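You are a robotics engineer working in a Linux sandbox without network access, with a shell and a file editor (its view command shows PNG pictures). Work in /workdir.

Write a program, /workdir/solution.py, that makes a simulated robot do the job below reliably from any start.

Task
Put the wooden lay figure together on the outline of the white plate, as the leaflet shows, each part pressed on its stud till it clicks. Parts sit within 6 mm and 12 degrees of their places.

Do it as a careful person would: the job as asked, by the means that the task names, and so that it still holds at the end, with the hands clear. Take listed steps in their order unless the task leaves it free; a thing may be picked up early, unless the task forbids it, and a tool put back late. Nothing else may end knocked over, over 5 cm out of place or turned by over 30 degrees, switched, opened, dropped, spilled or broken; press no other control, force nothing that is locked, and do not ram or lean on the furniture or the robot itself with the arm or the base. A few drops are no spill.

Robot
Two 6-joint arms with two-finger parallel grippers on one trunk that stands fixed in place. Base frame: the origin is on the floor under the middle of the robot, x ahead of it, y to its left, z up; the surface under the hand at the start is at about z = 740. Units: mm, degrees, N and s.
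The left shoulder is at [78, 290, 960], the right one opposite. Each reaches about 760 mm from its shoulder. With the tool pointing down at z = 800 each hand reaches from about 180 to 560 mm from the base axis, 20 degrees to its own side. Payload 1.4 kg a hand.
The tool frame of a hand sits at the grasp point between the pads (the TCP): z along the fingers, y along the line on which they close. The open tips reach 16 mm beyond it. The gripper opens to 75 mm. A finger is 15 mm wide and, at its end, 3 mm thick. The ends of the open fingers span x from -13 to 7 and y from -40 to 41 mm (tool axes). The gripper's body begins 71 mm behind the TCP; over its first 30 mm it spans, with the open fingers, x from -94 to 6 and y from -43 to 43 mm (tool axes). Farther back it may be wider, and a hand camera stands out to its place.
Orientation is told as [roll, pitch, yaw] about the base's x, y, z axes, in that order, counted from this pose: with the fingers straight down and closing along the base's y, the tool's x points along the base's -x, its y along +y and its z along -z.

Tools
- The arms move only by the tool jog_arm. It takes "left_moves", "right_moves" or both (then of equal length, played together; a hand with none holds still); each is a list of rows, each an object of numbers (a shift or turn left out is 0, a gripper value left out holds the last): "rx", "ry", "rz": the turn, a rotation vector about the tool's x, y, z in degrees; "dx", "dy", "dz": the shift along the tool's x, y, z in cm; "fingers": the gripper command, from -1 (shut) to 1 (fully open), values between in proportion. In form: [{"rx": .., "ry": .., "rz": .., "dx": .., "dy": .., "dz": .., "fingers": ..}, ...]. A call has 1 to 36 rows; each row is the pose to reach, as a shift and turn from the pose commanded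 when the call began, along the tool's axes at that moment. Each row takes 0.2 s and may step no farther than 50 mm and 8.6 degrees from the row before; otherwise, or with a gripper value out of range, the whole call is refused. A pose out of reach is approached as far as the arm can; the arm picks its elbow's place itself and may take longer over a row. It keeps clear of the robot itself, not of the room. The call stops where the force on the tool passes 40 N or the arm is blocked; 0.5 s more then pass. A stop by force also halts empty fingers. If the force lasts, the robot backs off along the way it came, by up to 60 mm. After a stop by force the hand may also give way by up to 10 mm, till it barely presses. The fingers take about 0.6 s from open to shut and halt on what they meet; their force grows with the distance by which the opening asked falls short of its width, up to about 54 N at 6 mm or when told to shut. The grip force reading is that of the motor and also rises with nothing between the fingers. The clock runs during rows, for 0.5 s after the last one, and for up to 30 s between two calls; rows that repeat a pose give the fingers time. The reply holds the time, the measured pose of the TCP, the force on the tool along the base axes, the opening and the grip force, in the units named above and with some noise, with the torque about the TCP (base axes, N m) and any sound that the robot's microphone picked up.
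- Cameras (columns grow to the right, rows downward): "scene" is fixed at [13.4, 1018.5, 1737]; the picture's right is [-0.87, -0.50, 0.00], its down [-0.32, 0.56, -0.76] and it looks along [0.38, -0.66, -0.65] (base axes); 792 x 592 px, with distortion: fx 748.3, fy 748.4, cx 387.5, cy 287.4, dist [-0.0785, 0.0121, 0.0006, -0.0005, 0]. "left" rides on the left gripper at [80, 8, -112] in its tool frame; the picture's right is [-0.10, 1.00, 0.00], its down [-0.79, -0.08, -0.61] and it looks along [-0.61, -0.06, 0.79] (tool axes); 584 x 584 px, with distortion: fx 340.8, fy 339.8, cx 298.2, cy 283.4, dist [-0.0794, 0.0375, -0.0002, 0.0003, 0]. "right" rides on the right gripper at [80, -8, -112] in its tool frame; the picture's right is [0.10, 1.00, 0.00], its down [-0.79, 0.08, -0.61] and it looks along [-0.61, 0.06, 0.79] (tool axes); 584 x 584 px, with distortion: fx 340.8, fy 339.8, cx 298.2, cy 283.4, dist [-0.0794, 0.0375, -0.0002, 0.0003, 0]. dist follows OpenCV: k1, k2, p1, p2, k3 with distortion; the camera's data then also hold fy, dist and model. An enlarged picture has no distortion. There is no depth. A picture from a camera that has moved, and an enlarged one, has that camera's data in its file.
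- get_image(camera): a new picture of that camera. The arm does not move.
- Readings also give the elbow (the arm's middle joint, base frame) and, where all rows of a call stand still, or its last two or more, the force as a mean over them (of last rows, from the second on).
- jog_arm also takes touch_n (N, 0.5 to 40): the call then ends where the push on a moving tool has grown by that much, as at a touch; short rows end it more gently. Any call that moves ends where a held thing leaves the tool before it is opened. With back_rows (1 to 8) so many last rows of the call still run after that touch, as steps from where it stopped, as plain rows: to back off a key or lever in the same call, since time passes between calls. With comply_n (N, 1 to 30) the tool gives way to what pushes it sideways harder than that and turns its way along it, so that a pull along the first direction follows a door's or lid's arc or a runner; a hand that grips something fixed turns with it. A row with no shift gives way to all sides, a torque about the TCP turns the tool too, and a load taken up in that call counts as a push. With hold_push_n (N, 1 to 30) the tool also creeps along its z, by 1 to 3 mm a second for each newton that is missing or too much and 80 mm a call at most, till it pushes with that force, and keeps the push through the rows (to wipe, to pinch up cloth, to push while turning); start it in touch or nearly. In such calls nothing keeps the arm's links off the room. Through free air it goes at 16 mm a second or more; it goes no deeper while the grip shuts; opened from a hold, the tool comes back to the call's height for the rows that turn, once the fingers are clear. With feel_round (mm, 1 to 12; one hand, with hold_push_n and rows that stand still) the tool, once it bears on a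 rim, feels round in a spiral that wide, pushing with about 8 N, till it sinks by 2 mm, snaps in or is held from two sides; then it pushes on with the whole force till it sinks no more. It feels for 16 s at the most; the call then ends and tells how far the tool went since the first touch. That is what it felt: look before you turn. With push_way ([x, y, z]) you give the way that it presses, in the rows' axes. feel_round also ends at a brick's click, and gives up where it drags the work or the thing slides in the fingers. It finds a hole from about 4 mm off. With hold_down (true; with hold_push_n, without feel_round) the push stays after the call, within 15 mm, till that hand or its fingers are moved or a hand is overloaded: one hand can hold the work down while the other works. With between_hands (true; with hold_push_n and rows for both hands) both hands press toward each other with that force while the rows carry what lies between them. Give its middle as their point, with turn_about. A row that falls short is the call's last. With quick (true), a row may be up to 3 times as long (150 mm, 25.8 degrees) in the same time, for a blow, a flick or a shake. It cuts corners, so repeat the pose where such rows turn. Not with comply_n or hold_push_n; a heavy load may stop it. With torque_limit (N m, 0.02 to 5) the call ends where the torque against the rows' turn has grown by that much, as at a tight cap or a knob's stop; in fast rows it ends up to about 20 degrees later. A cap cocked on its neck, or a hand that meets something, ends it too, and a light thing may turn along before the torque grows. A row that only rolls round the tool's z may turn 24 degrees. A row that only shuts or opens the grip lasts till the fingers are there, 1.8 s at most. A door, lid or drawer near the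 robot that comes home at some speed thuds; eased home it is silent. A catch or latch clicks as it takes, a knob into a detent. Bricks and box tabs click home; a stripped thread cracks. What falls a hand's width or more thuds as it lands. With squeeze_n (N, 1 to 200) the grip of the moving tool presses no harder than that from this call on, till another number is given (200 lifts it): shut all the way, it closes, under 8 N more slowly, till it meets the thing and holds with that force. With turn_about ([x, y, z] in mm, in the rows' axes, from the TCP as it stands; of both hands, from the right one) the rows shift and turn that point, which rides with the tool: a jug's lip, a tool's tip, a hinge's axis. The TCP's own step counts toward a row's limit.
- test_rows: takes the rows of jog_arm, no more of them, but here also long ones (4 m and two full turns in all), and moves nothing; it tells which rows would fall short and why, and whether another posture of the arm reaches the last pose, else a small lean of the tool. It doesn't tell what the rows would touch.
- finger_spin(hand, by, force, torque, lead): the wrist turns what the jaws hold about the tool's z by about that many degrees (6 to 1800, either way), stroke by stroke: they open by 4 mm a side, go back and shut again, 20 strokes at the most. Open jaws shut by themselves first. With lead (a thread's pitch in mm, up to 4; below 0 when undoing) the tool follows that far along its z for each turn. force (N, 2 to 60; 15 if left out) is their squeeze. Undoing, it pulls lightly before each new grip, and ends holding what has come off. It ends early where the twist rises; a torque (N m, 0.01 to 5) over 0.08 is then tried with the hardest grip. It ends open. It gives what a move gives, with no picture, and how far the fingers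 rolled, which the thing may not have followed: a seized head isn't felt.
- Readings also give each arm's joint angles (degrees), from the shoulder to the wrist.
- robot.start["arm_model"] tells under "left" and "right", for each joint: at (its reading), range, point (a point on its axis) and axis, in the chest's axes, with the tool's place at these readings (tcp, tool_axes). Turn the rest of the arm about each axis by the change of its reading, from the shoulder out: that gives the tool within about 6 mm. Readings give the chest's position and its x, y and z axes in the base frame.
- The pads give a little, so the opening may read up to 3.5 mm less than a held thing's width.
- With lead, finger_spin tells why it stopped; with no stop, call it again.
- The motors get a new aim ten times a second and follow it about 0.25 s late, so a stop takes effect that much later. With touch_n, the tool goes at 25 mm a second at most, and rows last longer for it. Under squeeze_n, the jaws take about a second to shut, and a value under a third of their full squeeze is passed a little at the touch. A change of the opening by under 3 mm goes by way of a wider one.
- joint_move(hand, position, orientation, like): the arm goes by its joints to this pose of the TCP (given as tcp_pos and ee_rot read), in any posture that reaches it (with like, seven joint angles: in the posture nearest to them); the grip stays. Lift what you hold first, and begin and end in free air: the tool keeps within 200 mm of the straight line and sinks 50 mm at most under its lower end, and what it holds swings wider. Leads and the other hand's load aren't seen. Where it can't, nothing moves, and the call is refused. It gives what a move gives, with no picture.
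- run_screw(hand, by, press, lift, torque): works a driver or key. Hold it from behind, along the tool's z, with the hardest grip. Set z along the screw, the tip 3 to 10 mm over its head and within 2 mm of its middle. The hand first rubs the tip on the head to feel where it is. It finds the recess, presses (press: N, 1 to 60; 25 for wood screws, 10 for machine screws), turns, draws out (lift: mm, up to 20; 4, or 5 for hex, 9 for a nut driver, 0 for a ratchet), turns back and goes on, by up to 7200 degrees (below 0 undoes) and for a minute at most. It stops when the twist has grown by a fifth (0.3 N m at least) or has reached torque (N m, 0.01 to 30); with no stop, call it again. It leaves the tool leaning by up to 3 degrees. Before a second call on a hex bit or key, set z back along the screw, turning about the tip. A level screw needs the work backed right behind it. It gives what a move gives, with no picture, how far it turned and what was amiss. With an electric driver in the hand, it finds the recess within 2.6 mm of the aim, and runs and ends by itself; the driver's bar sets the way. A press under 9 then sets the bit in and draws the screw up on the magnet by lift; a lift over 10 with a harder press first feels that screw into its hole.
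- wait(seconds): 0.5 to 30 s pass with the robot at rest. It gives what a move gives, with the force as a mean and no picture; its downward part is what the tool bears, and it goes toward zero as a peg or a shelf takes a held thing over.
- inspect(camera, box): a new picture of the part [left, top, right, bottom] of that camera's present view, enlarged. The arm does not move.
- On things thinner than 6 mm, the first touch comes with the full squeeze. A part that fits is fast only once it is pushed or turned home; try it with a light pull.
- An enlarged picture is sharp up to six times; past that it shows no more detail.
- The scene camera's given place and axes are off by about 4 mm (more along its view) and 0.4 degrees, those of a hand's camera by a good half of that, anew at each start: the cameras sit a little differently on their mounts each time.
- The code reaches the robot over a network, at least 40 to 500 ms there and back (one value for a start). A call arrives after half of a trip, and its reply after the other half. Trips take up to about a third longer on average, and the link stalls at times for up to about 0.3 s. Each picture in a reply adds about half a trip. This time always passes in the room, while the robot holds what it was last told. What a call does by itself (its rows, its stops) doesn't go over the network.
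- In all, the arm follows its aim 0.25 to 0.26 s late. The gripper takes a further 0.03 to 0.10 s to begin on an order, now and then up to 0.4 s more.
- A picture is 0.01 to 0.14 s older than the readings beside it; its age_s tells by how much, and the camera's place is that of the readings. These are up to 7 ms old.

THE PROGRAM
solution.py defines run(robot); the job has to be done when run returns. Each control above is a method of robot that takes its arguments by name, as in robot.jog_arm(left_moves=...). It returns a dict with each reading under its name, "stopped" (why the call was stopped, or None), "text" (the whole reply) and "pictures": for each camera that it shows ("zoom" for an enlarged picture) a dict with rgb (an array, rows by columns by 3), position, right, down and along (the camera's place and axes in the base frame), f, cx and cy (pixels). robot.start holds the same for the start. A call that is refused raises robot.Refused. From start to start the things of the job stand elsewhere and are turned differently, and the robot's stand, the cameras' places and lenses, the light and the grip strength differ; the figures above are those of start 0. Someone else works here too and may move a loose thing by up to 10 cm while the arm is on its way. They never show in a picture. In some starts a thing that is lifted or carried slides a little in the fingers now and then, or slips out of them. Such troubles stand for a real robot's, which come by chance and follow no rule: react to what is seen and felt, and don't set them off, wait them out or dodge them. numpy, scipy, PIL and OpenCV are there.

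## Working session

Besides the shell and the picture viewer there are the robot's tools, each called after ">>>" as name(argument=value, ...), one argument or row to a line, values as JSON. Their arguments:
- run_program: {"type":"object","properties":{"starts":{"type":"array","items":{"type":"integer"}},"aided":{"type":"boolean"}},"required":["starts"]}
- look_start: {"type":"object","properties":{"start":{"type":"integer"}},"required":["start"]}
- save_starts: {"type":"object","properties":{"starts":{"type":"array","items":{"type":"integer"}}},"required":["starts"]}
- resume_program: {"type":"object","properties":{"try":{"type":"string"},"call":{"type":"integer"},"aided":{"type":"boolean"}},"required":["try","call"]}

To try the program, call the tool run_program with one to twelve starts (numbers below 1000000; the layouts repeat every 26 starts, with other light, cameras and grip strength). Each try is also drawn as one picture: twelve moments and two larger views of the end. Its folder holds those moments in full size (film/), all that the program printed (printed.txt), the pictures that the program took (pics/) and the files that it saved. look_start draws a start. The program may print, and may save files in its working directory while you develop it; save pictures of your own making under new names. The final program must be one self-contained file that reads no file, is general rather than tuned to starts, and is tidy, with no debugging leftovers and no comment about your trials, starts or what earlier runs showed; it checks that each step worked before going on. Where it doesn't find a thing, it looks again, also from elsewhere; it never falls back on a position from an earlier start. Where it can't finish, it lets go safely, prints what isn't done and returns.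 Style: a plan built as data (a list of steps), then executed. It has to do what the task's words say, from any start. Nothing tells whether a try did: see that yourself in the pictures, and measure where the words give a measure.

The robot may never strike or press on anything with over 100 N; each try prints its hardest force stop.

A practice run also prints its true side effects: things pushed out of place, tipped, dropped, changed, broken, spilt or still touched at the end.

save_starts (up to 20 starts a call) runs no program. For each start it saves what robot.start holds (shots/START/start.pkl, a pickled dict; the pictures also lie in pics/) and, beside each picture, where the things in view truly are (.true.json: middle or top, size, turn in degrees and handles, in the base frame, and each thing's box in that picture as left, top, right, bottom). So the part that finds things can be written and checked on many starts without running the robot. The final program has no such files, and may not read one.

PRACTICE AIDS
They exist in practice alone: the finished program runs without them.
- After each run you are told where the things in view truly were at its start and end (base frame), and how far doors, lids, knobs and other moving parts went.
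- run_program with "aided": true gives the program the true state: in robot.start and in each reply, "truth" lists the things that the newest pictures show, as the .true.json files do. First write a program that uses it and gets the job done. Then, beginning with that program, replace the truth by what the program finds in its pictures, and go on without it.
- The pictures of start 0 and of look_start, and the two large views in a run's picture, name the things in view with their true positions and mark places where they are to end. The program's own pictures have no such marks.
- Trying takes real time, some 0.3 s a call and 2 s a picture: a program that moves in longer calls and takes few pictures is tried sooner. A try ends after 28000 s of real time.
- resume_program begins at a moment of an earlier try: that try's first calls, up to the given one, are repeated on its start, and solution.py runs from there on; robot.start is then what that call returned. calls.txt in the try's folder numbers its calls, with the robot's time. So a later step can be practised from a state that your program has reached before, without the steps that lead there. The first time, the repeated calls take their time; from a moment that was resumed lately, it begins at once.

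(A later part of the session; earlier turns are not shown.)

```bash
cd /workdir && cat src/j_hands.py
```

```text
# ------------------------------------------------------------------------------------------ handling the parts

HOVER = 36.  # over a grasp, from where the part is looked at once more


class Hands(World):
    """Takes parts up, passes them from hand to hand and puts them down."""

    def __init__(self, robot):
        super().__init__(robot)
        self.misses = []  # names and tool poses, in the part's frame, of grasps that came to nothing
        self.pushes = []  # names, points and ways of the slides so far

    def seat_of(self, name):
        """The part's place in the plate's frame: its eye on the stud as that stands, its far end on the outline."""
        part = PARTS[name]
        if part.parent not in self.placed:
            return part.seat
        eye = apply(self.placed[part.parent] @ inv(PARTS[part.parent].seat), part.seat[:3, 3])
        way = apply(part.seat, part.length * X) - eye
        return level_pose(*eye[:2], 0, np.degrees(np.arctan2(way[1], way[0])))

    def seat_costs(self, name, grasps, later=None):
        """For each arm, the cost of seating the part with each grasp; later is the plate's pose by then."""
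        plate, relief = self.plate, None
        if later is not None:
            before = list(PARTS.values())[:list(PARTS).index(name)]
            plate, relief = later, relief_of(self.bench, later, [(part, later @ part.seat) for part in before])
        relief = relief or self.relief(name)
        return [grasps.rate_seat(arm, plate @ self.seat_of(name), relief)[0] for arm in self.arms]

    def grasp_costs(self, name, grasps, T):
        """For each arm, the cost of each grasp on the part as it lies, and the opening to come with."""
        relief = self.relief(name)
        shy = sum(12 * (np.abs(grasps.T - G)[:, :3].max(1) < [.4, .4, .4, 6]).all(1) for n, G in self.misses if n == name)
        approachable = [arm.slack(shifted(T @ grasps.T, HOVER * upwards(T))) > 0 for arm in self.arms]
        for tight in (False, True):
            costs, openings = np.swapaxes([grasps.rate(arm, T, relief, tight) for arm in self.arms], 0, 1)
            costs = np.where(approachable, costs + grasps.cost + shy, np.inf)
            if np.isfinite(costs).any():
                break
        return costs, openings

    def put_down_plan(self, name, first, later=None, strays=()):
        """The best spot to put a part on with one of the first grasps, with a view to seating it from there."""
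        part, relief = PARTS[name], self.relief(name)
        grasps = grasps_of(part)
        second = shortlist(self.arms, grasps, [grasps.cost + c for c in self.seat_costs(name, grasps, later)])
        poses, costs = free_spots(part, self.bench, self.plate, self.things(name), later)
        for stray in strays:
            costs = costs + 50 * (norm(apply(poses, part.middle) - stray, axis=1) < part.radius + 50)
        plan = best_spot((poses, costs), relief, first, second)
        if plan[1] is None:
            cost, *rest = best_spot((poses, costs + np.abs(poses[:, 1, 3]) / 40), relief, first, None)
            plan = cost + 100, *rest
        return plan

    def pick_plan(self, name, later=None):
        """The arm, the grasp and the opening to take a part up with, and whether to seat it with that grasp."""
        part, T = PARTS[name], self.loose[name]
        upright, grasps = tilt(T) < OVERTURNED, grasps_for(part, T)
        costs, openings = self.grasp_costs(name, grasps, T)
        if not np.isfinite(costs).any():
            self.search(name, apply(T, part.middle))
            raise Setback(f"there is no way to grasp the {name}")
        onward = np.full(costs.shape, np.inf)
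        if not upright:
            untried = costs.copy()
            for _ in range(8):
                a, k = np.unravel_index(untried.argmin(), costs.shape)
                if untried[a, k] + 4 < (costs + onward).min():
                    onward[a, k] = min(meeting(part, self.arms[a], grasps.T[k], grasps.width[k], self.arms[1 - a])[0], 50)
                untried[a, (np.abs(grasps.T - grasps.T[k])[:, :3].max(1) < [.3, .3, .3, 14]).all(1)] = np.inf
        elif later is None:
            onward[:] = self.seat_costs(name, grasps)
        a, k = np.unravel_index((costs + onward).argmin(), costs.shape)
        direct = costs[a, k] + onward[a, k]
        if upright and direct > REGRASP_COST + 4:
            cost, _, chosen = self.put_down_plan(name, shortlist(self.arms, grasps, costs), later)
            if cost + REGRASP_COST < direct:
                a = self.arms.index(chosen[0])
                k = np.argsort(costs[a])[chosen[1]]
                return self.arms[a], grasps[k], openings[a, k], False
            if not np.isfinite(direct):
                raise Setback(f"there is nowhere to put the {name}")
        return self.arms[a], grasps[k], openings[a, k], upright

    def slide_plan(self, name):
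        """For a part that is awkward to grasp: the arm and its pose, the part's point and the way to push it along."""
        part, T = PARTS[name], self.loose[name]
        least, best = self.grasp_costs(name, grasps_for(part, T), T)[0].min(), None
        if least < AWKWARD:
            return None
        around, relief, top = self.relief(name), self.relief(), apply(T, part.corners)[:, 2].max()
        for (cost, at, way), arm in product(slides_for(part, T, self.arms, self.bench, self.plate, around), self.arms):
            cost += sum(5 for n, other_at, other_way in self.pushes if n == name and norm(other_at - at) + 20 * norm(
                unit(other_way) - unit(way)) < 11)
            if cost < least:
                effort, tool = pusher(arm, apply(T, at), top, way, around, relief)
                if cost + effort / 2 < least:
                    least, best = cost + effort / 2, (arm, tool, at, way)
        return best

    def slide(self, name, arm, tool, at, way):
        """Rakes a part along the table with the shut fingers, and finds it again."""
        part, T = PARTS[name], self.loose[name]
        self.travel(arm, shifted(tool, 30 * Z), 0)
        seen = self.refit(arm.look_at(apply(T, part.corners), 40), name, T, 15)
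        if seen is None:
            self.search(name, apply(T, part.middle))
            if gap(self.loose[name], T)[0] > 10:
                return
        else:
            tool = shifted(tool, apply(seen, at) - apply(T, at))
        self.pushes.append((name, at, way))
        for height in (16, 8, 0, 0):
            arm.line(shifted(tool, height * Z), pace=6)
        for share in (.3, .6, 1):
            arm.line(shifted(tool, share * way), pace=4)
        arm.nudge(40 * Z - 8 * unit(way), pace=10)
        self.misses = [miss for miss in self.misses if miss[0] != name]
        self.search(name, apply(pushed(part, T, at, way)[-1], part.middle))

    def close_on(self, arm, name, T, grasp, opening):
        """Comes down on a part that has just been seen at the pose T and shuts the fingers on it."""
        target, up = T @ grasp.T, upwards(T)
        arm.line(shifted(target, 24 * up), shifted(target, 20 * up), pace=8)
        arm.settle(shifted(target, 20 * up), np.clip((opening - grasp.width) / 8, .7, 1.6), FINGER_TIP * Z, 3)
        for _ in range(2):
            miss = apply(target, FINGER_TIP * Z) - apply(arm.tool, FINGER_TIP * Z)
            if norm(miss) < 1.5 or not arm.nudge(miss * (1 if norm(miss) > 10 else .7), pace=6):
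                break
        short = (arm.tool[:3, 3] - target[:3, 3]) @ up
        if short < 3.5:
            arm.grip(0)
            if max(grasp.width - 7, 1.5) < arm.width < grasp.width + 5:
                return
            arm.grip(opening)
        self.misses.append((name, grasp.T))
        arm.nudge(35 * up)
        raise Setback(f"the grasp on the {name} missed")

    def pick(self, name, later=None):
        """Takes a part up, the right way up, and tells whether the grasp was chosen for seating it."""
        part = PARTS[name]
        for k in range(6):
            if name not in self.loose:
                self.search(name, self.plate[:3, 3])
            if plan := self.slide_plan(name):
                self.slide(name, *plan)
                continue
            arm, grasp, opening, direct = self.pick_plan(name, later)
            T = self.loose[name]
            self.misses.append((name, grasp.T))  # stays if the arm doesn't get there
            self.travel(arm, shifted(T @ grasp.T, HOVER * upwards(T)), opening)
            self.misses.pop()
            seen = self.refit(arm.look_at(apply(T, part.corners), 30), name, T, 10)
            if seen is None:
                self.search(name, apply(T, part.middle))
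                if gap(self.loose[name], T)[0] < 10:
                    self.misses.append((name, grasp.T))
                continue
            self.loose[name] = seen
            if gap(seen @ grasp.T, T @ grasp.T)[0] < 7 and gap(seen, T)[1] < 8 + k:
                break
        else:
            raise Setback(f"the {name} doesn't show clearly")
        self.close_on(arm, name, seen, grasp, opening)
        tool = inv(self.loose.pop(name)) @ arm.tool
        aside = (apply(grasp.T, FINGER_TIP * Z) - apply(tool, FINGER_TIP * Z)) @ tool[:3, 1]  # the fingers centre the part
        self.load = Load(part, shifted(tool, aside * tool[:3, 1]), arm.width, grasp.seat_cost)
        pops = self.sounds.count("pop")
        arm.nudge(32 * Z, pace=12)
        if not self.look_at_load(arm)[1] or self.sounds.count("pop") > pops:
            self.misses.append((name, grasp.T))
            arm.nudge(-30 * Z, pace=12)
            self.let_go(arm, opening, seen)
            raise Setback(f"the {name} doesn't come up on its own")
        if tilt(seen) >= OVERTURNED:
            self.hand_over(arm)
        return direct

    def look_at_load(self, arm, also=(), margin=30):
        """Makes sure that the load is still there; gives a view of it and of further points, and whether it shows."""
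        part = self.load.part
        if arm.width < max(self.load.width - 6, 1.5):
            self.load = None
            self.search(part.name, np.array([*arm.tool[:2, 3], BOARD_TOP]))
            raise Setback(f"the {part.name} slipped out of the fingers")
        view = arm.look_at(np.vstack([apply(self.load.at(arm), part.corners), *also]), margin)
        return view, self.refit_load(arm, view)

    def carry(self, arm, T, height):
        """Brings the load over the pose T and gives a view from there."""
        try:
            self.travel(arm, shifted(T @ self.load.tool, height * Z))
        finally:
            view, _ = self.look_at_load(arm, [apply(T, self.load.part.corners)] * bool(height), 50)
        return view

    def hand_over(self, giver):
        """Passes the load to the other hand, which takes it from its upper side."""
        part, taker = self.load.part, self.arms[giver is self.arms[0]]
        cost, T, grasp = meeting(part, giver, self.load.tool, giver.width + 2, taker)
        if not np.isfinite(cost):
            raise Setback(f"the {part.name} can't be passed to the other hand")
        self.carry(giver, T, 0)
        T, empty = self.load.at(giver), taker
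        opening, self.busy = grasp.width + 2 * GAPS[1], taker
        try:
            self.travel(taker, apart(taker, T @ grasp.T), opening)
            for back, reach in ((45, 70), (26, 30)):
                taker.line(T @ grasp.T @ pose(p=-back * Z), pace=20)
                view = taker.look_at(apply(T, part.corners), 40)
                fit = view.search([(part, HERE)], T, (3, 3, 3, 8, 8, 8), reach, .6,
                                  others=[(gripper_shape(round(giver.width)), T @ self.load.tool)])
                T = fit.T if fit.share > .4 else T
            if fit.share <= .4:
                raise Setback(f"the {part.name} doesn't show to the other hand")
            for back in (24, 0):
                taker.line(T @ grasp.T @ pose(p=-back * Z), pace=6)
                taker.nudge(.7 * (apply(T @ grasp.T, (FINGER_TIP - back) * Z) - apply(taker.tool, FINGER_TIP * Z)))
            taker.grip(0)
            if not max(grasp.width - 7, 1.5) < taker.width < grasp.width + 5:
                raise Setback(f"the other hand missed the {part.name}")
            self.load, empty = Load(part, inv(T) @ taker.tool, taker.width, grasp.seat_cost), giver
        finally:
            empty.grip(empty.width + 2 * GAPS[1])
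            empty.line(empty.tool @ pose(p=-45 * Z), apart(empty, empty.tool), pace=15)
            self.park(empty)
            self.busy = taker if empty is giver else giver
        self.look_at_load(taker)

    def let_go(self, arm, opening, T):
        """Opens, backs off and notes that the part lies about at T."""
        self.loose[self.load.part.name], self.load = T, None
        arm.grip(opening)
        arm.nudge(38 * Z, pace=12)

    def put_down(self, later=None):
        """Lays the load flat on a free spot from which it can be taken up for seating."""
        arm, part, strays = self.busy, self.load.part, []
        for _ in range(3):
            held = Grasps.held(self.load, (0, 1.5, 3, 5, 7))
            _, spot, chosen = self.put_down_plan(part.name, [(arm, held, held.cost)], later, strays)
            if spot is None:
                return self.unload()
            outline = apply(spot, part.corners)[:, :2]
            found = [s for s in self.spots_in(self.carry(arm, spot, 32)) if norm(outline - s[:2], axis=1).min() < 20]
            if not found:
                break
            strays += found
        target = shifted(spot @ self.load.tool, held.cost[chosen[1]] * Z)
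        arm.line(shifted(target, 10 * Z), shifted(target, -1.5 * Z), pace=8)
        T = self.load.at(arm)
        self.let_go(arm, chosen[2], level_pose(*T[:2, 3], spot[2, 3], heading(T)))
        seen = self.refit(arm.look_at(apply(spot, part.corners), 30), part.name, self.loose[part.name], 8)
        if seen is None:
            self.search(part.name, apply(spot, part.middle))
        else:
            self.loose[part.name] = seen

    def unload(self):
        """Lays the load down in whatever attitude it has with the fingers pointing down."""
        arm, part = self.busy, self.load.part
        spots, costs = free_spots(part, self.bench, self.plate, self.things())
        points = np.vstack([gripper_points(FULL_OPENING), apply(inv(self.load.tool), part.corners)])
        tools = spots @ pose(DOWN, [*part.middle[:2], points[:, 2].max() + 2])
        costs = 3 * costs + reach_cost(arm.slack(tools) - 10) + norm(tools[:, :2, 3] - WORK_POINT[:2], axis=1) / 100
        tool = tools[(costs + np.minimum(reach_cost(arm.slack(tools @ pose(turn(180 * Z)))), 6)).argmin()]  # either way round
        self.travel(arm, shifted(tool, 30 * Z))
        arm.line(tool, pace=8)
        self.let_go(arm, self.load.width + 2 * GAPS[2], self.load.at(arm))
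        self.search(part.name, tool[:3, 3])

    def free_hands(self):
        """Lays down what is still held, flat if it is held from above."""
        if self.load and tilt(self.load.tool) > 180 - OVERTURNED - 20:
            with suppress(Setback):
                self.put_down()
        if self.load:
            self.unload()
```

```bash
cd /workdir && cat src/d_vision.py src/e_motion.py
```

```text
# -------------------------------------------------------------------------------------- fitting to pictures


WARMTH = np.array([1, .45], np.float32)  # weights of red over green and of green over blue


def camera_pose(picture):
    R = np.array([picture["right"], picture["down"], picture["along"]], float).T
    return pose(Rotation.from_matrix(R).as_matrix(), picture["position"])


@dataclass
class Fit:
    T: np.ndarray
    share: float  # of the contour in sight that lies on an edge of the picture
    seen: float  # length of that contour
    spread: np.ndarray  # covariance of the turn and the shift
    score: float = 0.  # takes in how well the silhouette fits as well


class View:
    """An enlarged (so undistorted) picture and the best known pose of its camera."""

    def __init__(self, picture, T=None):
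        self.f, self.centre = picture["f"], np.array([picture["cx"], picture["cy"]])
        self.rgb = np.ascontiguousarray(picture["rgb"])
        self.size = np.array(self.rgb.shape[1::-1])
        self.T = camera_pose(picture) if T is None else T
        self.blind = []  # shapes and poses, in the camera's frame, that block the view
        self.tone = np.log(self.rgb.astype(np.float32) + 12)
        self.smoothed = {}

    def image(self, blur):
        if blur not in self.smoothed:
            self.smoothed[blur] = cv2.GaussianBlur(np.sqrt(self.rgb.astype(np.float32) + 4), (0, 0), blur)
        return self.smoothed[blur]

    def pixels(self, local):
        return local[..., :2] / np.maximum(local[..., 2:], 1) * self.f + self.centre

    def project(self, points):
        return self.pixels(apply(inv(self.T), points))

    def inside(self, pixels, border=3):
        return ((pixels > border) & (pixels < self.size - 1 - border)).all(-1)

    def on_level(self, pixels, z):
        rays = np.concatenate([(pixels - self.centre) / self.f, np.ones_like(pixels[..., :1])], -1) @ self.T[:3, :3].T
        return self.T[:3, 3] + rays * (z - self.T[2, 3]) / np.minimum(rays[..., 2:], -1e-3)

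    def shade(self):
        return self.tone[..., 1]

    def warmth(self):
        return -np.diff(cv2.GaussianBlur(self.tone, (0, 0), .8), axis=2) @ WARMTH

    def painted(self, pieces):
        """The pixels that convex pieces cover."""
        mask = np.zeros(self.rgb.shape[:2], np.uint8)
        for piece in pieces:
            local = apply(inv(self.T), piece)
            ahead, behind = local[local[:, 2] >= 25], local[local[:, 2] < 25]
            if len(ahead):
                cuts = ahead[:, None] + (behind - ahead[:, None]) * (25 - ahead[:, None, 2:]) / (behind - ahead[:, None])[..., 2:]
                pixels = self.pixels(np.vstack([ahead, cuts.reshape(-1, 3)]))
                cv2.fillConvexPoly(mask, cv2.convexHull(pixels.round().astype(np.int32)), 1)
        return mask > 0

    def blocked(self):
        return self.painted([piece for shape, at in self.blind for piece in shape.pieces(self.T @ at, 2.5)])

    def outline(self, group, T, others=()):
        """What the camera sees of a group of placed shapes at the pose T, in the group's frame."""
        to_camera = inv(self.T) @ T
        eye = inv(to_camera)[:3, 3]
        blockers = [(s, inv(to_camera) @ at, 1.2) for s, at in self.blind] + [(s, inv(T) @ at, .6) for s, at in others]
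        found = []
        for shape, at in group:
            middle = apply(to_camera @ at, shape.middle)
            if shape is not PLATE and not self.inside(self.pixels(middle), -self.f * shape.radius / max(middle[2], 1)):
                continue
            contour = shape.contour(apply(inv(at), eye)).moved(at)
            local = apply(to_camera, contour.points)
            contour = contour[self.inside(self.pixels(local)) & (local[:, 2] > 30) & (local[:, 2] < 4000)]
            for other, where, grow in blockers + [(s, w, .6) for s, w in group if s is not shape]:
                back = inv(where)
                contour = contour[~other.hides(apply(back, contour.points), apply(back, eye), grow)]
            found.append(contour)
        return Contour.joined(found) if found else Contour(np.zeros((0, 3)), np.zeros((0, 3)), np.zeros(0), np.zeros(0))

    def profiles(self, contour, T, reach):
        """Edge strength across each contour point, out to reach pixels to both sides."""
        to_camera = inv(self.T) @ T
        local = apply(to_camera, contour.points)
        normals = unit((contour.normals @ to_camera[:3, :3].T)[:, :2])
        step = .5 if reach <= 4 else 1. if reach <= 12 else 2.
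        offsets = np.arange(-reach - 3 * step, reach + 3.1 * step, step)
        places = self.pixels(local)[:, None] + offsets[:, None] * normals[:, None]
        values = cv2.remap(self.image(max(.8, .8 * step)), places.astype(np.float32), None, cv2.INTER_LINEAR,
                           borderMode=cv2.BORDER_REPLICATE)
        slope = values[:, 4:-2] - values[:, 2:-4]
        strength = np.sqrt((slope ** 2).sum(2))
        kinds = contour.kinds[:, None]
        if reach > 4:
            warmer_inside = slope[..., 2] - slope[..., 0]
            strength = np.where(kinds == RIM, (2 * warmer_inside).clip(0) + .4 * strength, strength)
        grey = values.sum(2)
        line = (grey[:, :-6] + grey[:, 6:] - 2 * grey[:, 3:-3]).clip(0) * .3
        strength = np.where(kinds == LINE, line if reach <= 12 else slope.sum(2).clip(0) * .6, strength)
        return local, normals, offsets[3:-3], strength

    def edges(self, contour, T, reach):
        """For each contour point: the way to the likeliest edge in pixels, and that edge's strength."""
        local, normals, offsets, strength = self.profiles(contour, T, reach)
        peaks = np.zeros_like(strength)
        peaks[:, 1:-1] = strength[:, 1:-1] * (strength[:, 1:-1] >= np.maximum(strength[:, :-2], strength[:, 2:]))
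        k = (np.sqrt(peaks) * np.exp(-.5 * (offsets / reach) ** 2)).argmax(1).clip(1, len(offsets) - 2)
        rows = np.arange(len(k))
        a, b, c = strength[rows, k - 1], strength[rows, k], strength[rows, k + 1]
        way = offsets[k] + (offsets[1] - offsets[0]) * np.clip(.5 * (a - c) / np.minimum(a - 2 * b + c, -1e-6), -.5, .5)
        return local, normals, way, peaks[rows, k]

    def fit(self, group, T, sigma, reaches=(10, 6, 4, 3, 2), pivot=None, others=(), prior=None):
        """Refines the pose of a group.  sigma: how far it may turn and shift from the prior about the pivot."""
        prior = T if prior is None else prior
        pivot = group[0][0].middle if pivot is None else pivot
        stiffness = np.diag(1 / np.square(np.broadcast_to(sigma, 6).astype(float)))
        contour = drawn = None
        for reach in reaches:
            if contour is None or gap(drawn, T)[0] > 1.5 or gap(drawn, T)[1] > 2:
                contour, drawn = self.outline(group, T, others), T
            used = contour if reach <= 4 else contour[contour.kinds != CREASE]
            if len(used.points) < 12:
                return Fit(T, 0, 0, inv(stiffness))
            local, normals, way, strength = self.edges(used, T, reach)
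            push = np.c_[normals, -(normals * local[:, :2]).sum(1) / local[:, 2]] * (self.f / local[:, 2:])
            push = push @ self.T[:3, :3].T
            centre = apply(T, pivot)
            J = np.c_[np.radians(np.cross(apply(T, used.points) - centre, push)), push]
            strayed = np.r_[turn_of(T[:3, :3] @ prior[:3, :3].T), centre - apply(prior, pivot)]
            trust = (strength > .1) * used.lengths * np.where(used.kinds == CREASE, .6, 1) / max(1, reach / 3) ** 2
            change = np.zeros(6)
            for softness in (.6, .4, .25, .25, .25):
                weights = trust / (1 + ((way - J @ change) / (softness * reach)) ** 2)
                information = J.T @ (J * weights[:, None]) + stiffness
                change = np.linalg.solve(information, J.T @ (weights * way) - stiffness @ strayed)
            T = shifted(turned_about(centre, turn(change[:3])), change[3:]) @ T
        good = (np.abs(way - J @ change) < .8) * np.minimum(strength / .5, 1)
        return Fit(T, good @ used.lengths / used.lengths.sum(), used.lengths.sum(), inv(information))

    def slides(self, group, T, reach, others=(), count=3):
        """Poses that shift and roll the group's image, by up to reach pixels, onto the picture's edges."""
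        contour = self.outline(group, T, others)
        contour = contour[contour.kinds != CREASE]
        contour = contour[::len(contour.points) // 400 + 1]
        if len(contour.points) < 12:
            return [T]
        cell = max(2, round(reach / 16))
        small = cv2.resize(self.image(.6 * cell), None, fx=1 / cell, fy=1 / cell, interpolation=cv2.INTER_AREA)
        n = int(reach / cell) + 1
        slopes = np.stack([cv2.Sobel(small, cv2.CV_32F, *d, scale=.25) for d in ((1, 0), (0, 1))], -1)
        cues = np.stack([2 * (slopes[:, :, 2] - slopes[:, :, 0]), slopes.sum(2)])
        cues = np.pad(cues / (norm(cues, axis=-1, keepdims=True) + .5), ((0, 0), (n, n), (n, n), (0, 0)))
        windows = np.lib.stride_tricks.sliding_window_view(cues, (2 * n + 1, 2 * n + 1), (1, 2))
        to_camera = inv(self.T) @ T
        middle = apply(to_camera, contour.points).mean(0)
        tries = []
        for roll in (0, -3, 3) if reach > 25 else (0,):
            for scale in (1, .95, 1.05) if reach > 25 else (1,):
                moved = shifted(pose(turn(roll * unit(middle))), (scale - 1) * middle) @ to_camera
                pixels = self.pixels(apply(moved, contour.points))
                k = self.inside(pixels, cell)
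                normals = unit((contour.normals[k] @ moved[:3, :3].T)[:, :2]).astype(np.float32)
                column, row = (pixels[k] / cell).astype(int).T
                agree = np.einsum("nkij,nk->nij", windows[(contour.kinds[k] != RIM) * 1, row, column], normals)
                either = contour.kinds[k] == BORDER
                agree[either] = np.abs(agree[either])
                score = (agree.clip(0) ** 2).sum(0)
                for _ in range(count):
                    i, j = np.unravel_index(score.argmax(), score.shape)
                    tries.append((score[i, j], np.array([j - n, i - n]) * cell, moved))
                    score[max(i - 3, 0):i + 4, max(j - 3, 0):j + 4] = 0
        best = []
        for _, shift, moved in sorted(tries, key=lambda t: -t[0]):
            if all(norm(shift - other) > 3 * cell for other, _ in best):
                aim = np.r_[middle[:2] / middle[2] + shift / self.f, 1]
                best.append((shift, self.T @ pose(turn_between(unit(middle), unit(aim))) @ moved))
        return [T for _, T in best[:count]]

    def search(self, group, T, sigma, reach, enough=.7, **options):
        """Fits a group that may lie up to reach pixels from where it is expected."""
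        best = None
        for start in self.slides(group, T, reach, options.get("others", ())):
            fit = self.fit(group, start, sigma, (16, 12, 8, 6, 4, 3, 2), prior=T, **options)
            if best is None or fit.share > best.share:
                best = fit
            if best.share > enough:
                break
        return best




# ------------------------------------------------------------------------------------------ moving the arms

WORK_POINT = np.array([480., 0, 800])
TABLE_TOP, BOARD_TOP, PLATE_TOP = 740.0, 749.0, 758.0

# How far an arm's readings may be off: joint offsets, sag under weight, the mounting of the base and of the
# camera, and the play in the joints.
FAULT_SPREAD = np.array([1.2, 1, 1.2, 3, 1.2, 1.5] + [.2] * 6 + [1, 1, 1, 8, 8, 6] + [.3, .3, .3, 1.5, 1.5, 1.5] + [.1] * 6)
FAULT_SLOTS, PLATE_SLOTS = {"left": slice(0, 30), "right": slice(30, 60)}, slice(60, 63)

FINEST = 4.5  # pixels to the mm that a picture is enlarged to at most
RUN_UP = [(0, 8), (5, 10), (5, 10), (2.5, 7), (0, 5), (0, 3.5), (0, 2), (0, 1), (0, .4), (0, 0)]  # aside and up, row by row


def steps(start, end, pace):
    """Poses up to the end that lie one row apart."""
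    distance, angle = gap(start, end)
    n = int(max(distance / pace, angle / 8)) + 1
    return [blend(start, end, (i + 1) / n) for i in range(n)]


def level_pose(x, y, z, angle):
    return pose(turn(np.multiply.outer(angle, Z)), np.stack(np.broadcast_arrays(x, y, z), -1))


def joint_axes(hand, q):
    """A point on each joint's axis, and the axis."""
    s = SIDE[hand]
    R = turn(-s * q[0] * Z)
    points, axes = [np.array([60., 300 * s, 960])], [-s * Z]
    p = points[0] + 20 * R[:, 0]
    for angle, length in ((q[1], UPPER_ARM), (q[2] - ELBOW_OFFSET, FOREARM), (q[3] + ELBOW_OFFSET, WRIST_LINK)):
        points.append(p), axes.append(R[:, 1])
        R = R @ turn(angle * Y)
        p = p + length * R[:, 2]
    return np.array(points + [p, p]), np.array(axes + [-s * R[:, 0], -s * R @ turn(-s * (q[4] - 90) * X)[:, 2]])


def twists(points, axes, at):
    """Turn and shift of the point at, for one degree about each axis."""
    return np.c_[axes, np.radians(np.cross(axes, at - points))].T


def twisted(T, twist):
    return pose(turn(twist[:3]) @ T[:3, :3], T[:3, 3] + twist[3:])


def twist_between(A, B):
    return np.r_[turn_of(B[:3, :3] @ A[:3, :3].T), B[:3, 3] - A[:3, 3]]


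class Belief:
    """A Kalman filter for the faults of both arms' readings and for where the plate lies."""

    def __init__(self):
        self.state, self.spread = np.zeros(63), np.diag(np.r_[FAULT_SPREAD, FAULT_SPREAD, 0, 0, 0] ** 2)
        self.state[[9, 10, 39, 40]] = .55  # the elbow and the wrist sag

    @property
    def plate(self):
        x, y, angle = self.state[PLATE_SLOTS]
        return level_pose(x, y, PLATE_TOP, angle)

    def place_plate(self, T, doubt=0.):
        self.state[PLATE_SLOTS] = *T[:2, 3], heading(T)
        self.spread[PLATE_SLOTS, PLATE_SLOTS] += np.diag([doubt, doubt, doubt / 3]) ** 2

    def learn(self, H, miss, noise):
        gain = self.spread @ H.T @ inv(H @ self.spread @ H.T + noise)
        self.state += gain @ miss
        self.spread = self.spread - gain @ H @ self.spread
        self.spread = (self.spread + self.spread.T) / 2


class Arm:
    """One arm, moved in true poses as far as its fault is known."""

    def __init__(self, robot, hand, belief, sounds):
        self.robot, self.hand, self.belief, self.sounds, self.slots = robot, hand, belief, sounds, FAULT_SLOTS[hand]
        usual = pose(DOWN, WORK_POINT + [0, 150 * SIDE[hand], 0])
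        self.usual = twists(*joint_axes(hand, joints_for(hand, usual)[0]), usual[:3, 3])
        self.usual[:3] = 0
        self.joints = np.zeros(6)
        self.take(robot.start)
        self.aim = self.read  # the pose last commanded, which the arm trails
        picture = robot.start["pictures"][hand]
        self.mount = self.camera = inv(self.read) @ camera_pose(picture)  # as it is given, and as it is found
        self.lens = picture["f"], np.array([picture["cx"], picture["cy"]]), picture["rgb"].shape[1]

    def effects(self, read):
        """How each entry of the fault turns and shifts the tool."""
        points, axes = joint_axes(self.hand, joints_for(self.hand, read)[0])
        tcp = read[:3, 3]
        joints = twists(points, axes, tcp)
        load = (np.cross(tcp - 110 * read[:3, 2] - points, -Z) * axes).sum(1) / 100
        base = np.c_[twists(WORK_POINT, np.eye(3), tcp), np.eye(6)[:, 3:]]
        return np.c_[joints - self.usual, joints * load, base, np.kron(np.eye(2), read[:3, :3]), joints]

    @property
    def tool(self):
        return twisted(self.read, self.effects(self.read) @ self.belief.state[self.slots])

    def reading_for(self, true):
        read = true
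        for _ in range(3):
            read = twisted(true, -self.effects(read) @ self.belief.state[self.slots])
        return read

    def slack(self, T):
        """How far true poses are from the arm's limits, in degrees of a joint or their like."""
        fault = self.belief.state[self.slots]
        base = shifted(turned_about(WORK_POINT, turn(fault[12:15])), fault[15:18] - self.usual[3:] @ fault[:6])
        T = inv(base) @ T
        q, stretch = joints_for(self.hand, T)
        joints = np.minimum(q - fault[:6] - JOINT_RANGE[:, 0], JOINT_RANGE[:, 1] - q + fault[:6]).min(-1)
        return np.min([joints, .7 * (FULL_STRETCH - stretch), .5 * off_trunk(self.hand, T)], axis=0)

    def sight_plate(self, fit):
        """Learns from the plate's pose as it shows from the tool's believed pose; the fit's pivot is the TCP."""
        tool, plate = self.tool, self.belief.plate
        H = np.zeros((6, 63))
        H[:, self.slots] = self.effects(self.read)
        H[:, PLATE_SLOTS] = -np.c_[np.eye(6)[:, 3:5], twists(plate[:3, 3], Z[None], tool[:3, 3])]
        noise = 9 * fit.spread + np.diag([.01, .01, .01, .03, .03, .03]) ** 2
        self.belief.learn(H, twist_between(tool, plate @ inv(fit.T) @ tool), noise)

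    def take(self, reply):
        self.reply, self.read, self.width = reply, read_tool(reply, self.hand), reply[self.hand + "_width"]
        self.force = np.array(reply[self.hand + "_wrist_force"])
        self.listen(reply)
        joints, belief = joints_for(self.hand, self.read)[0], self.belief
        kept, renewed = np.ones(63), np.zeros(63)
        kept[self.slots][24:] = np.exp(-np.abs(joints - self.joints) / 1.5)
        renewed[self.slots] = FAULT_SPREAD ** 2 * (1 - kept[self.slots] ** 2)
        belief.state *= kept
        belief.spread = belief.spread * np.outer(kept, kept) + np.diag(renewed)
        self.joints = joints
        return reply

    def listen(self, reply):
        for line in reply["text"].splitlines():
            if line.startswith("heard"):
                self.sounds += re.findall(r"snap|pop|thud", line)

    def command(self, aims, fingers=()):
        """One call of jog_arm through commanded poses; fingers holds an opening or None for each."""
        rows = [dict(zip(("rx", "ry", "rz", "dx", "dy", "dz"), np.r_[turn_of(step[:3, :3]), step[:3, 3] / 10].round(4).tolist()))
                for step in inv(self.aim) @ np.array(aims)]
        for row, opening in zip(rows, fingers):
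            if opening is not None:
                row["fingers"] = float(np.clip(opening / FULL_OPENING * 2 - 1, -1, 1))
        reply = self.take(self.robot.jog_arm(**{self.hand + "_moves": rows}))
        self.aim = self.read if reply["stopped"] else aims[-1]
        return reply

    def jog(self, path, opening=None, after=0):
        """Runs through read poses that lie one row apart, the fingers moving after so many; tells whether it came through.

        Where the arm falls short, its command is taken back to where it has got to.
        """
        aims = drawn_in(self.hand, self.aim @ inv(self.read) @ np.array(path))
        fingers = [None] * after + [opening] * len(path)
        for first in range(0, len(path), 36):
            reply, last = self.command(aims[first:first + 36], fingers[first:]), path[first:first + 36][-1]
            if reply["stopped"]:
                return False
            if "out of reach" in reply["text"] and (gap(last, self.read)[0] > 12 or gap(last, self.read)[1] > 6):
                self.command(self.aim @ inv(last) @ np.array(steps(last, self.read, 40)[:36]))
                return False
        return True

    def line(self, *targets, pace=35., **options):
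        """Moves straight through true poses, at most pace mm to a row."""
        path = [self.read]
        for target in targets:
            path += steps(path[-1], self.reading_for(target), pace)
        return self.jog(path[1:], **options)

    def nudge(self, by, pace=20.):
        return self.jog(steps(self.read, shifted(self.read, by), pace))

    def settle(self, target, within, point=(0, 0, 0), tries=4):
        """Comes down on a pose in free air till a point of the tool is close enough to its place there.

        Every try ends with the same slow run-up, so that the joints' friction leaves the same error each time.
        """
        aside = SIDE[self.hand] * unit(np.cross(self.read[:3, 3] - [60, 300 * SIDE[self.hand], 0], Z))
        for left in range(tries, -1, -1):
            miss, skew = apply(target, point) - apply(self.tool, point), turn_of(target[:3, :3] @ self.tool[:3, :3].T)
            if norm(miss[:2]) < within and abs(miss[2]) < max(1.5 * within, 1.2) and norm(skew) < 1.3:
                return True
            goal = turned_about(apply(self.read, point), turn(.8 * skew * (norm(skew) > .8))) @ self.read
            run_up = [shifted(goal, miss * (.9 if norm(miss) > 2 else .7) + out * aside + up * Z) for out, up in RUN_UP]
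            if not left or not self.jog(steps(self.read, run_up[0], 30) + run_up[1:]):
                return False

    def grip(self, opening):
        return self.jog([self.read] * 2, opening)

    def swing(self, start, end):
        """True poses from start to end with all joints turning evenly."""
        a, b = joints_for(self.hand, start)[0], joints_for(self.hand, end)[0]
        fine = [tool_for(self.hand, a + (b - a) * i / 12) for i in range(13)]
        n = int(12 * (np.array([gap(*pair) for pair in zip(fine, fine[1:])]) / [42, 7.4]).max()) + 1
        return [tool_for(self.hand, a + (b - a) * i / n) for i in range(1, n)] + [end]

    def viewpoint(self, target, distance, facing=None, row=125):
        """A pose in reach from which the target shows above the fingers, as steeply as may be."""
        f, centre, _ = self.lens
        ray = self.camera[:3, :3] @ unit([0, (row - centre[1]) / f, 1])
        bearing = np.degrees(np.arctan2(target[1] - 300 * SIDE[self.hand], target[0] - 60))
        facing = bearing if facing is None else facing
        yaw, lean = (a.ravel() for a in np.meshgrid(facing + np.arange(-60, 61, 10), np.arange(-10, 61, 5)))
        R = turn(np.outer(yaw, Z)) @ turn(np.outer(-lean, Y)) @ DOWN
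        poses = pose(R, target - R @ (distance * ray + self.camera[:3, 3]))
        low = apply(poses, gripper_points(FULL_OPENING))[..., 2].min(-1) < PLATE_TOP + 45
        cost = np.abs(lean + 5) + .5 * np.abs(yaw - facing) + 5 * (14 - self.slack(poses)).clip(0) + 999 * low
        return poses[cost.argmin()]

    def look(self, box=None):
        box = (0, 0, self.lens[2], self.lens[2]) if box is None else box
        reply = self.robot.inspect(camera=self.hand, box=[int(b) for b in box])
        self.listen(reply)
        picture = reply["pictures"]["zoom"]
        self.read = camera_pose(picture) @ inv(self.mount)
        view = View(picture, self.tool @ self.camera)
        view.blind = [(gripper_shape(round(self.width)), inv(self.camera))]
        return view

    def look_at(self, points, margin=12):
        """An enlarged picture that takes in the points."""
        f, centre, size = self.lens
        local = apply(inv(self.tool @ self.camera), points)
        rays = local[:, :2] / np.maximum(local[:, 2:], 20)
        pixels = rays * (1 - .06 * (rays ** 2).sum(1, keepdims=True).clip(0, 2)) * f + centre
        least = max(size / 12, size / 2 * f / max(local[:, 2].mean(), 100) / FINEST)
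        half = np.clip(np.ptp(pixels, axis=0).max() / 2 + margin, least, size / 2)
        middle = np.clip((pixels.min(0) + pixels.max(0)) / 2, half, size - half)
        return self.look([*(middle - half), *(middle + half)])

    def find_fingers(self):
        """Corrects the camera's place on the gripper by where the fingertips show."""
        size, tips = self.lens[2], finger_tips(self.width)
        view = self.look(np.array([.24, .22, .78, .76]) * size)
        view.T, view.blind = self.mount, []
        starts = [pose(p=depth * unit(FINGER_TIP * Z - self.mount[:3, 3])) for depth in (0, -4, 4)]
        fits = [view.fit([(tips, HERE)], T, (.2, .2, .2, 3, 3, 3), (20, 16, 12, 8, 6, 4, 3, 2, 2), prior=HERE) for T in starts]
        fit = max(fits, key=lambda f: f.share)
        if fit.share > .65:
            self.camera = inv(fit.T) @ self.mount
        return fit.share > .65
```

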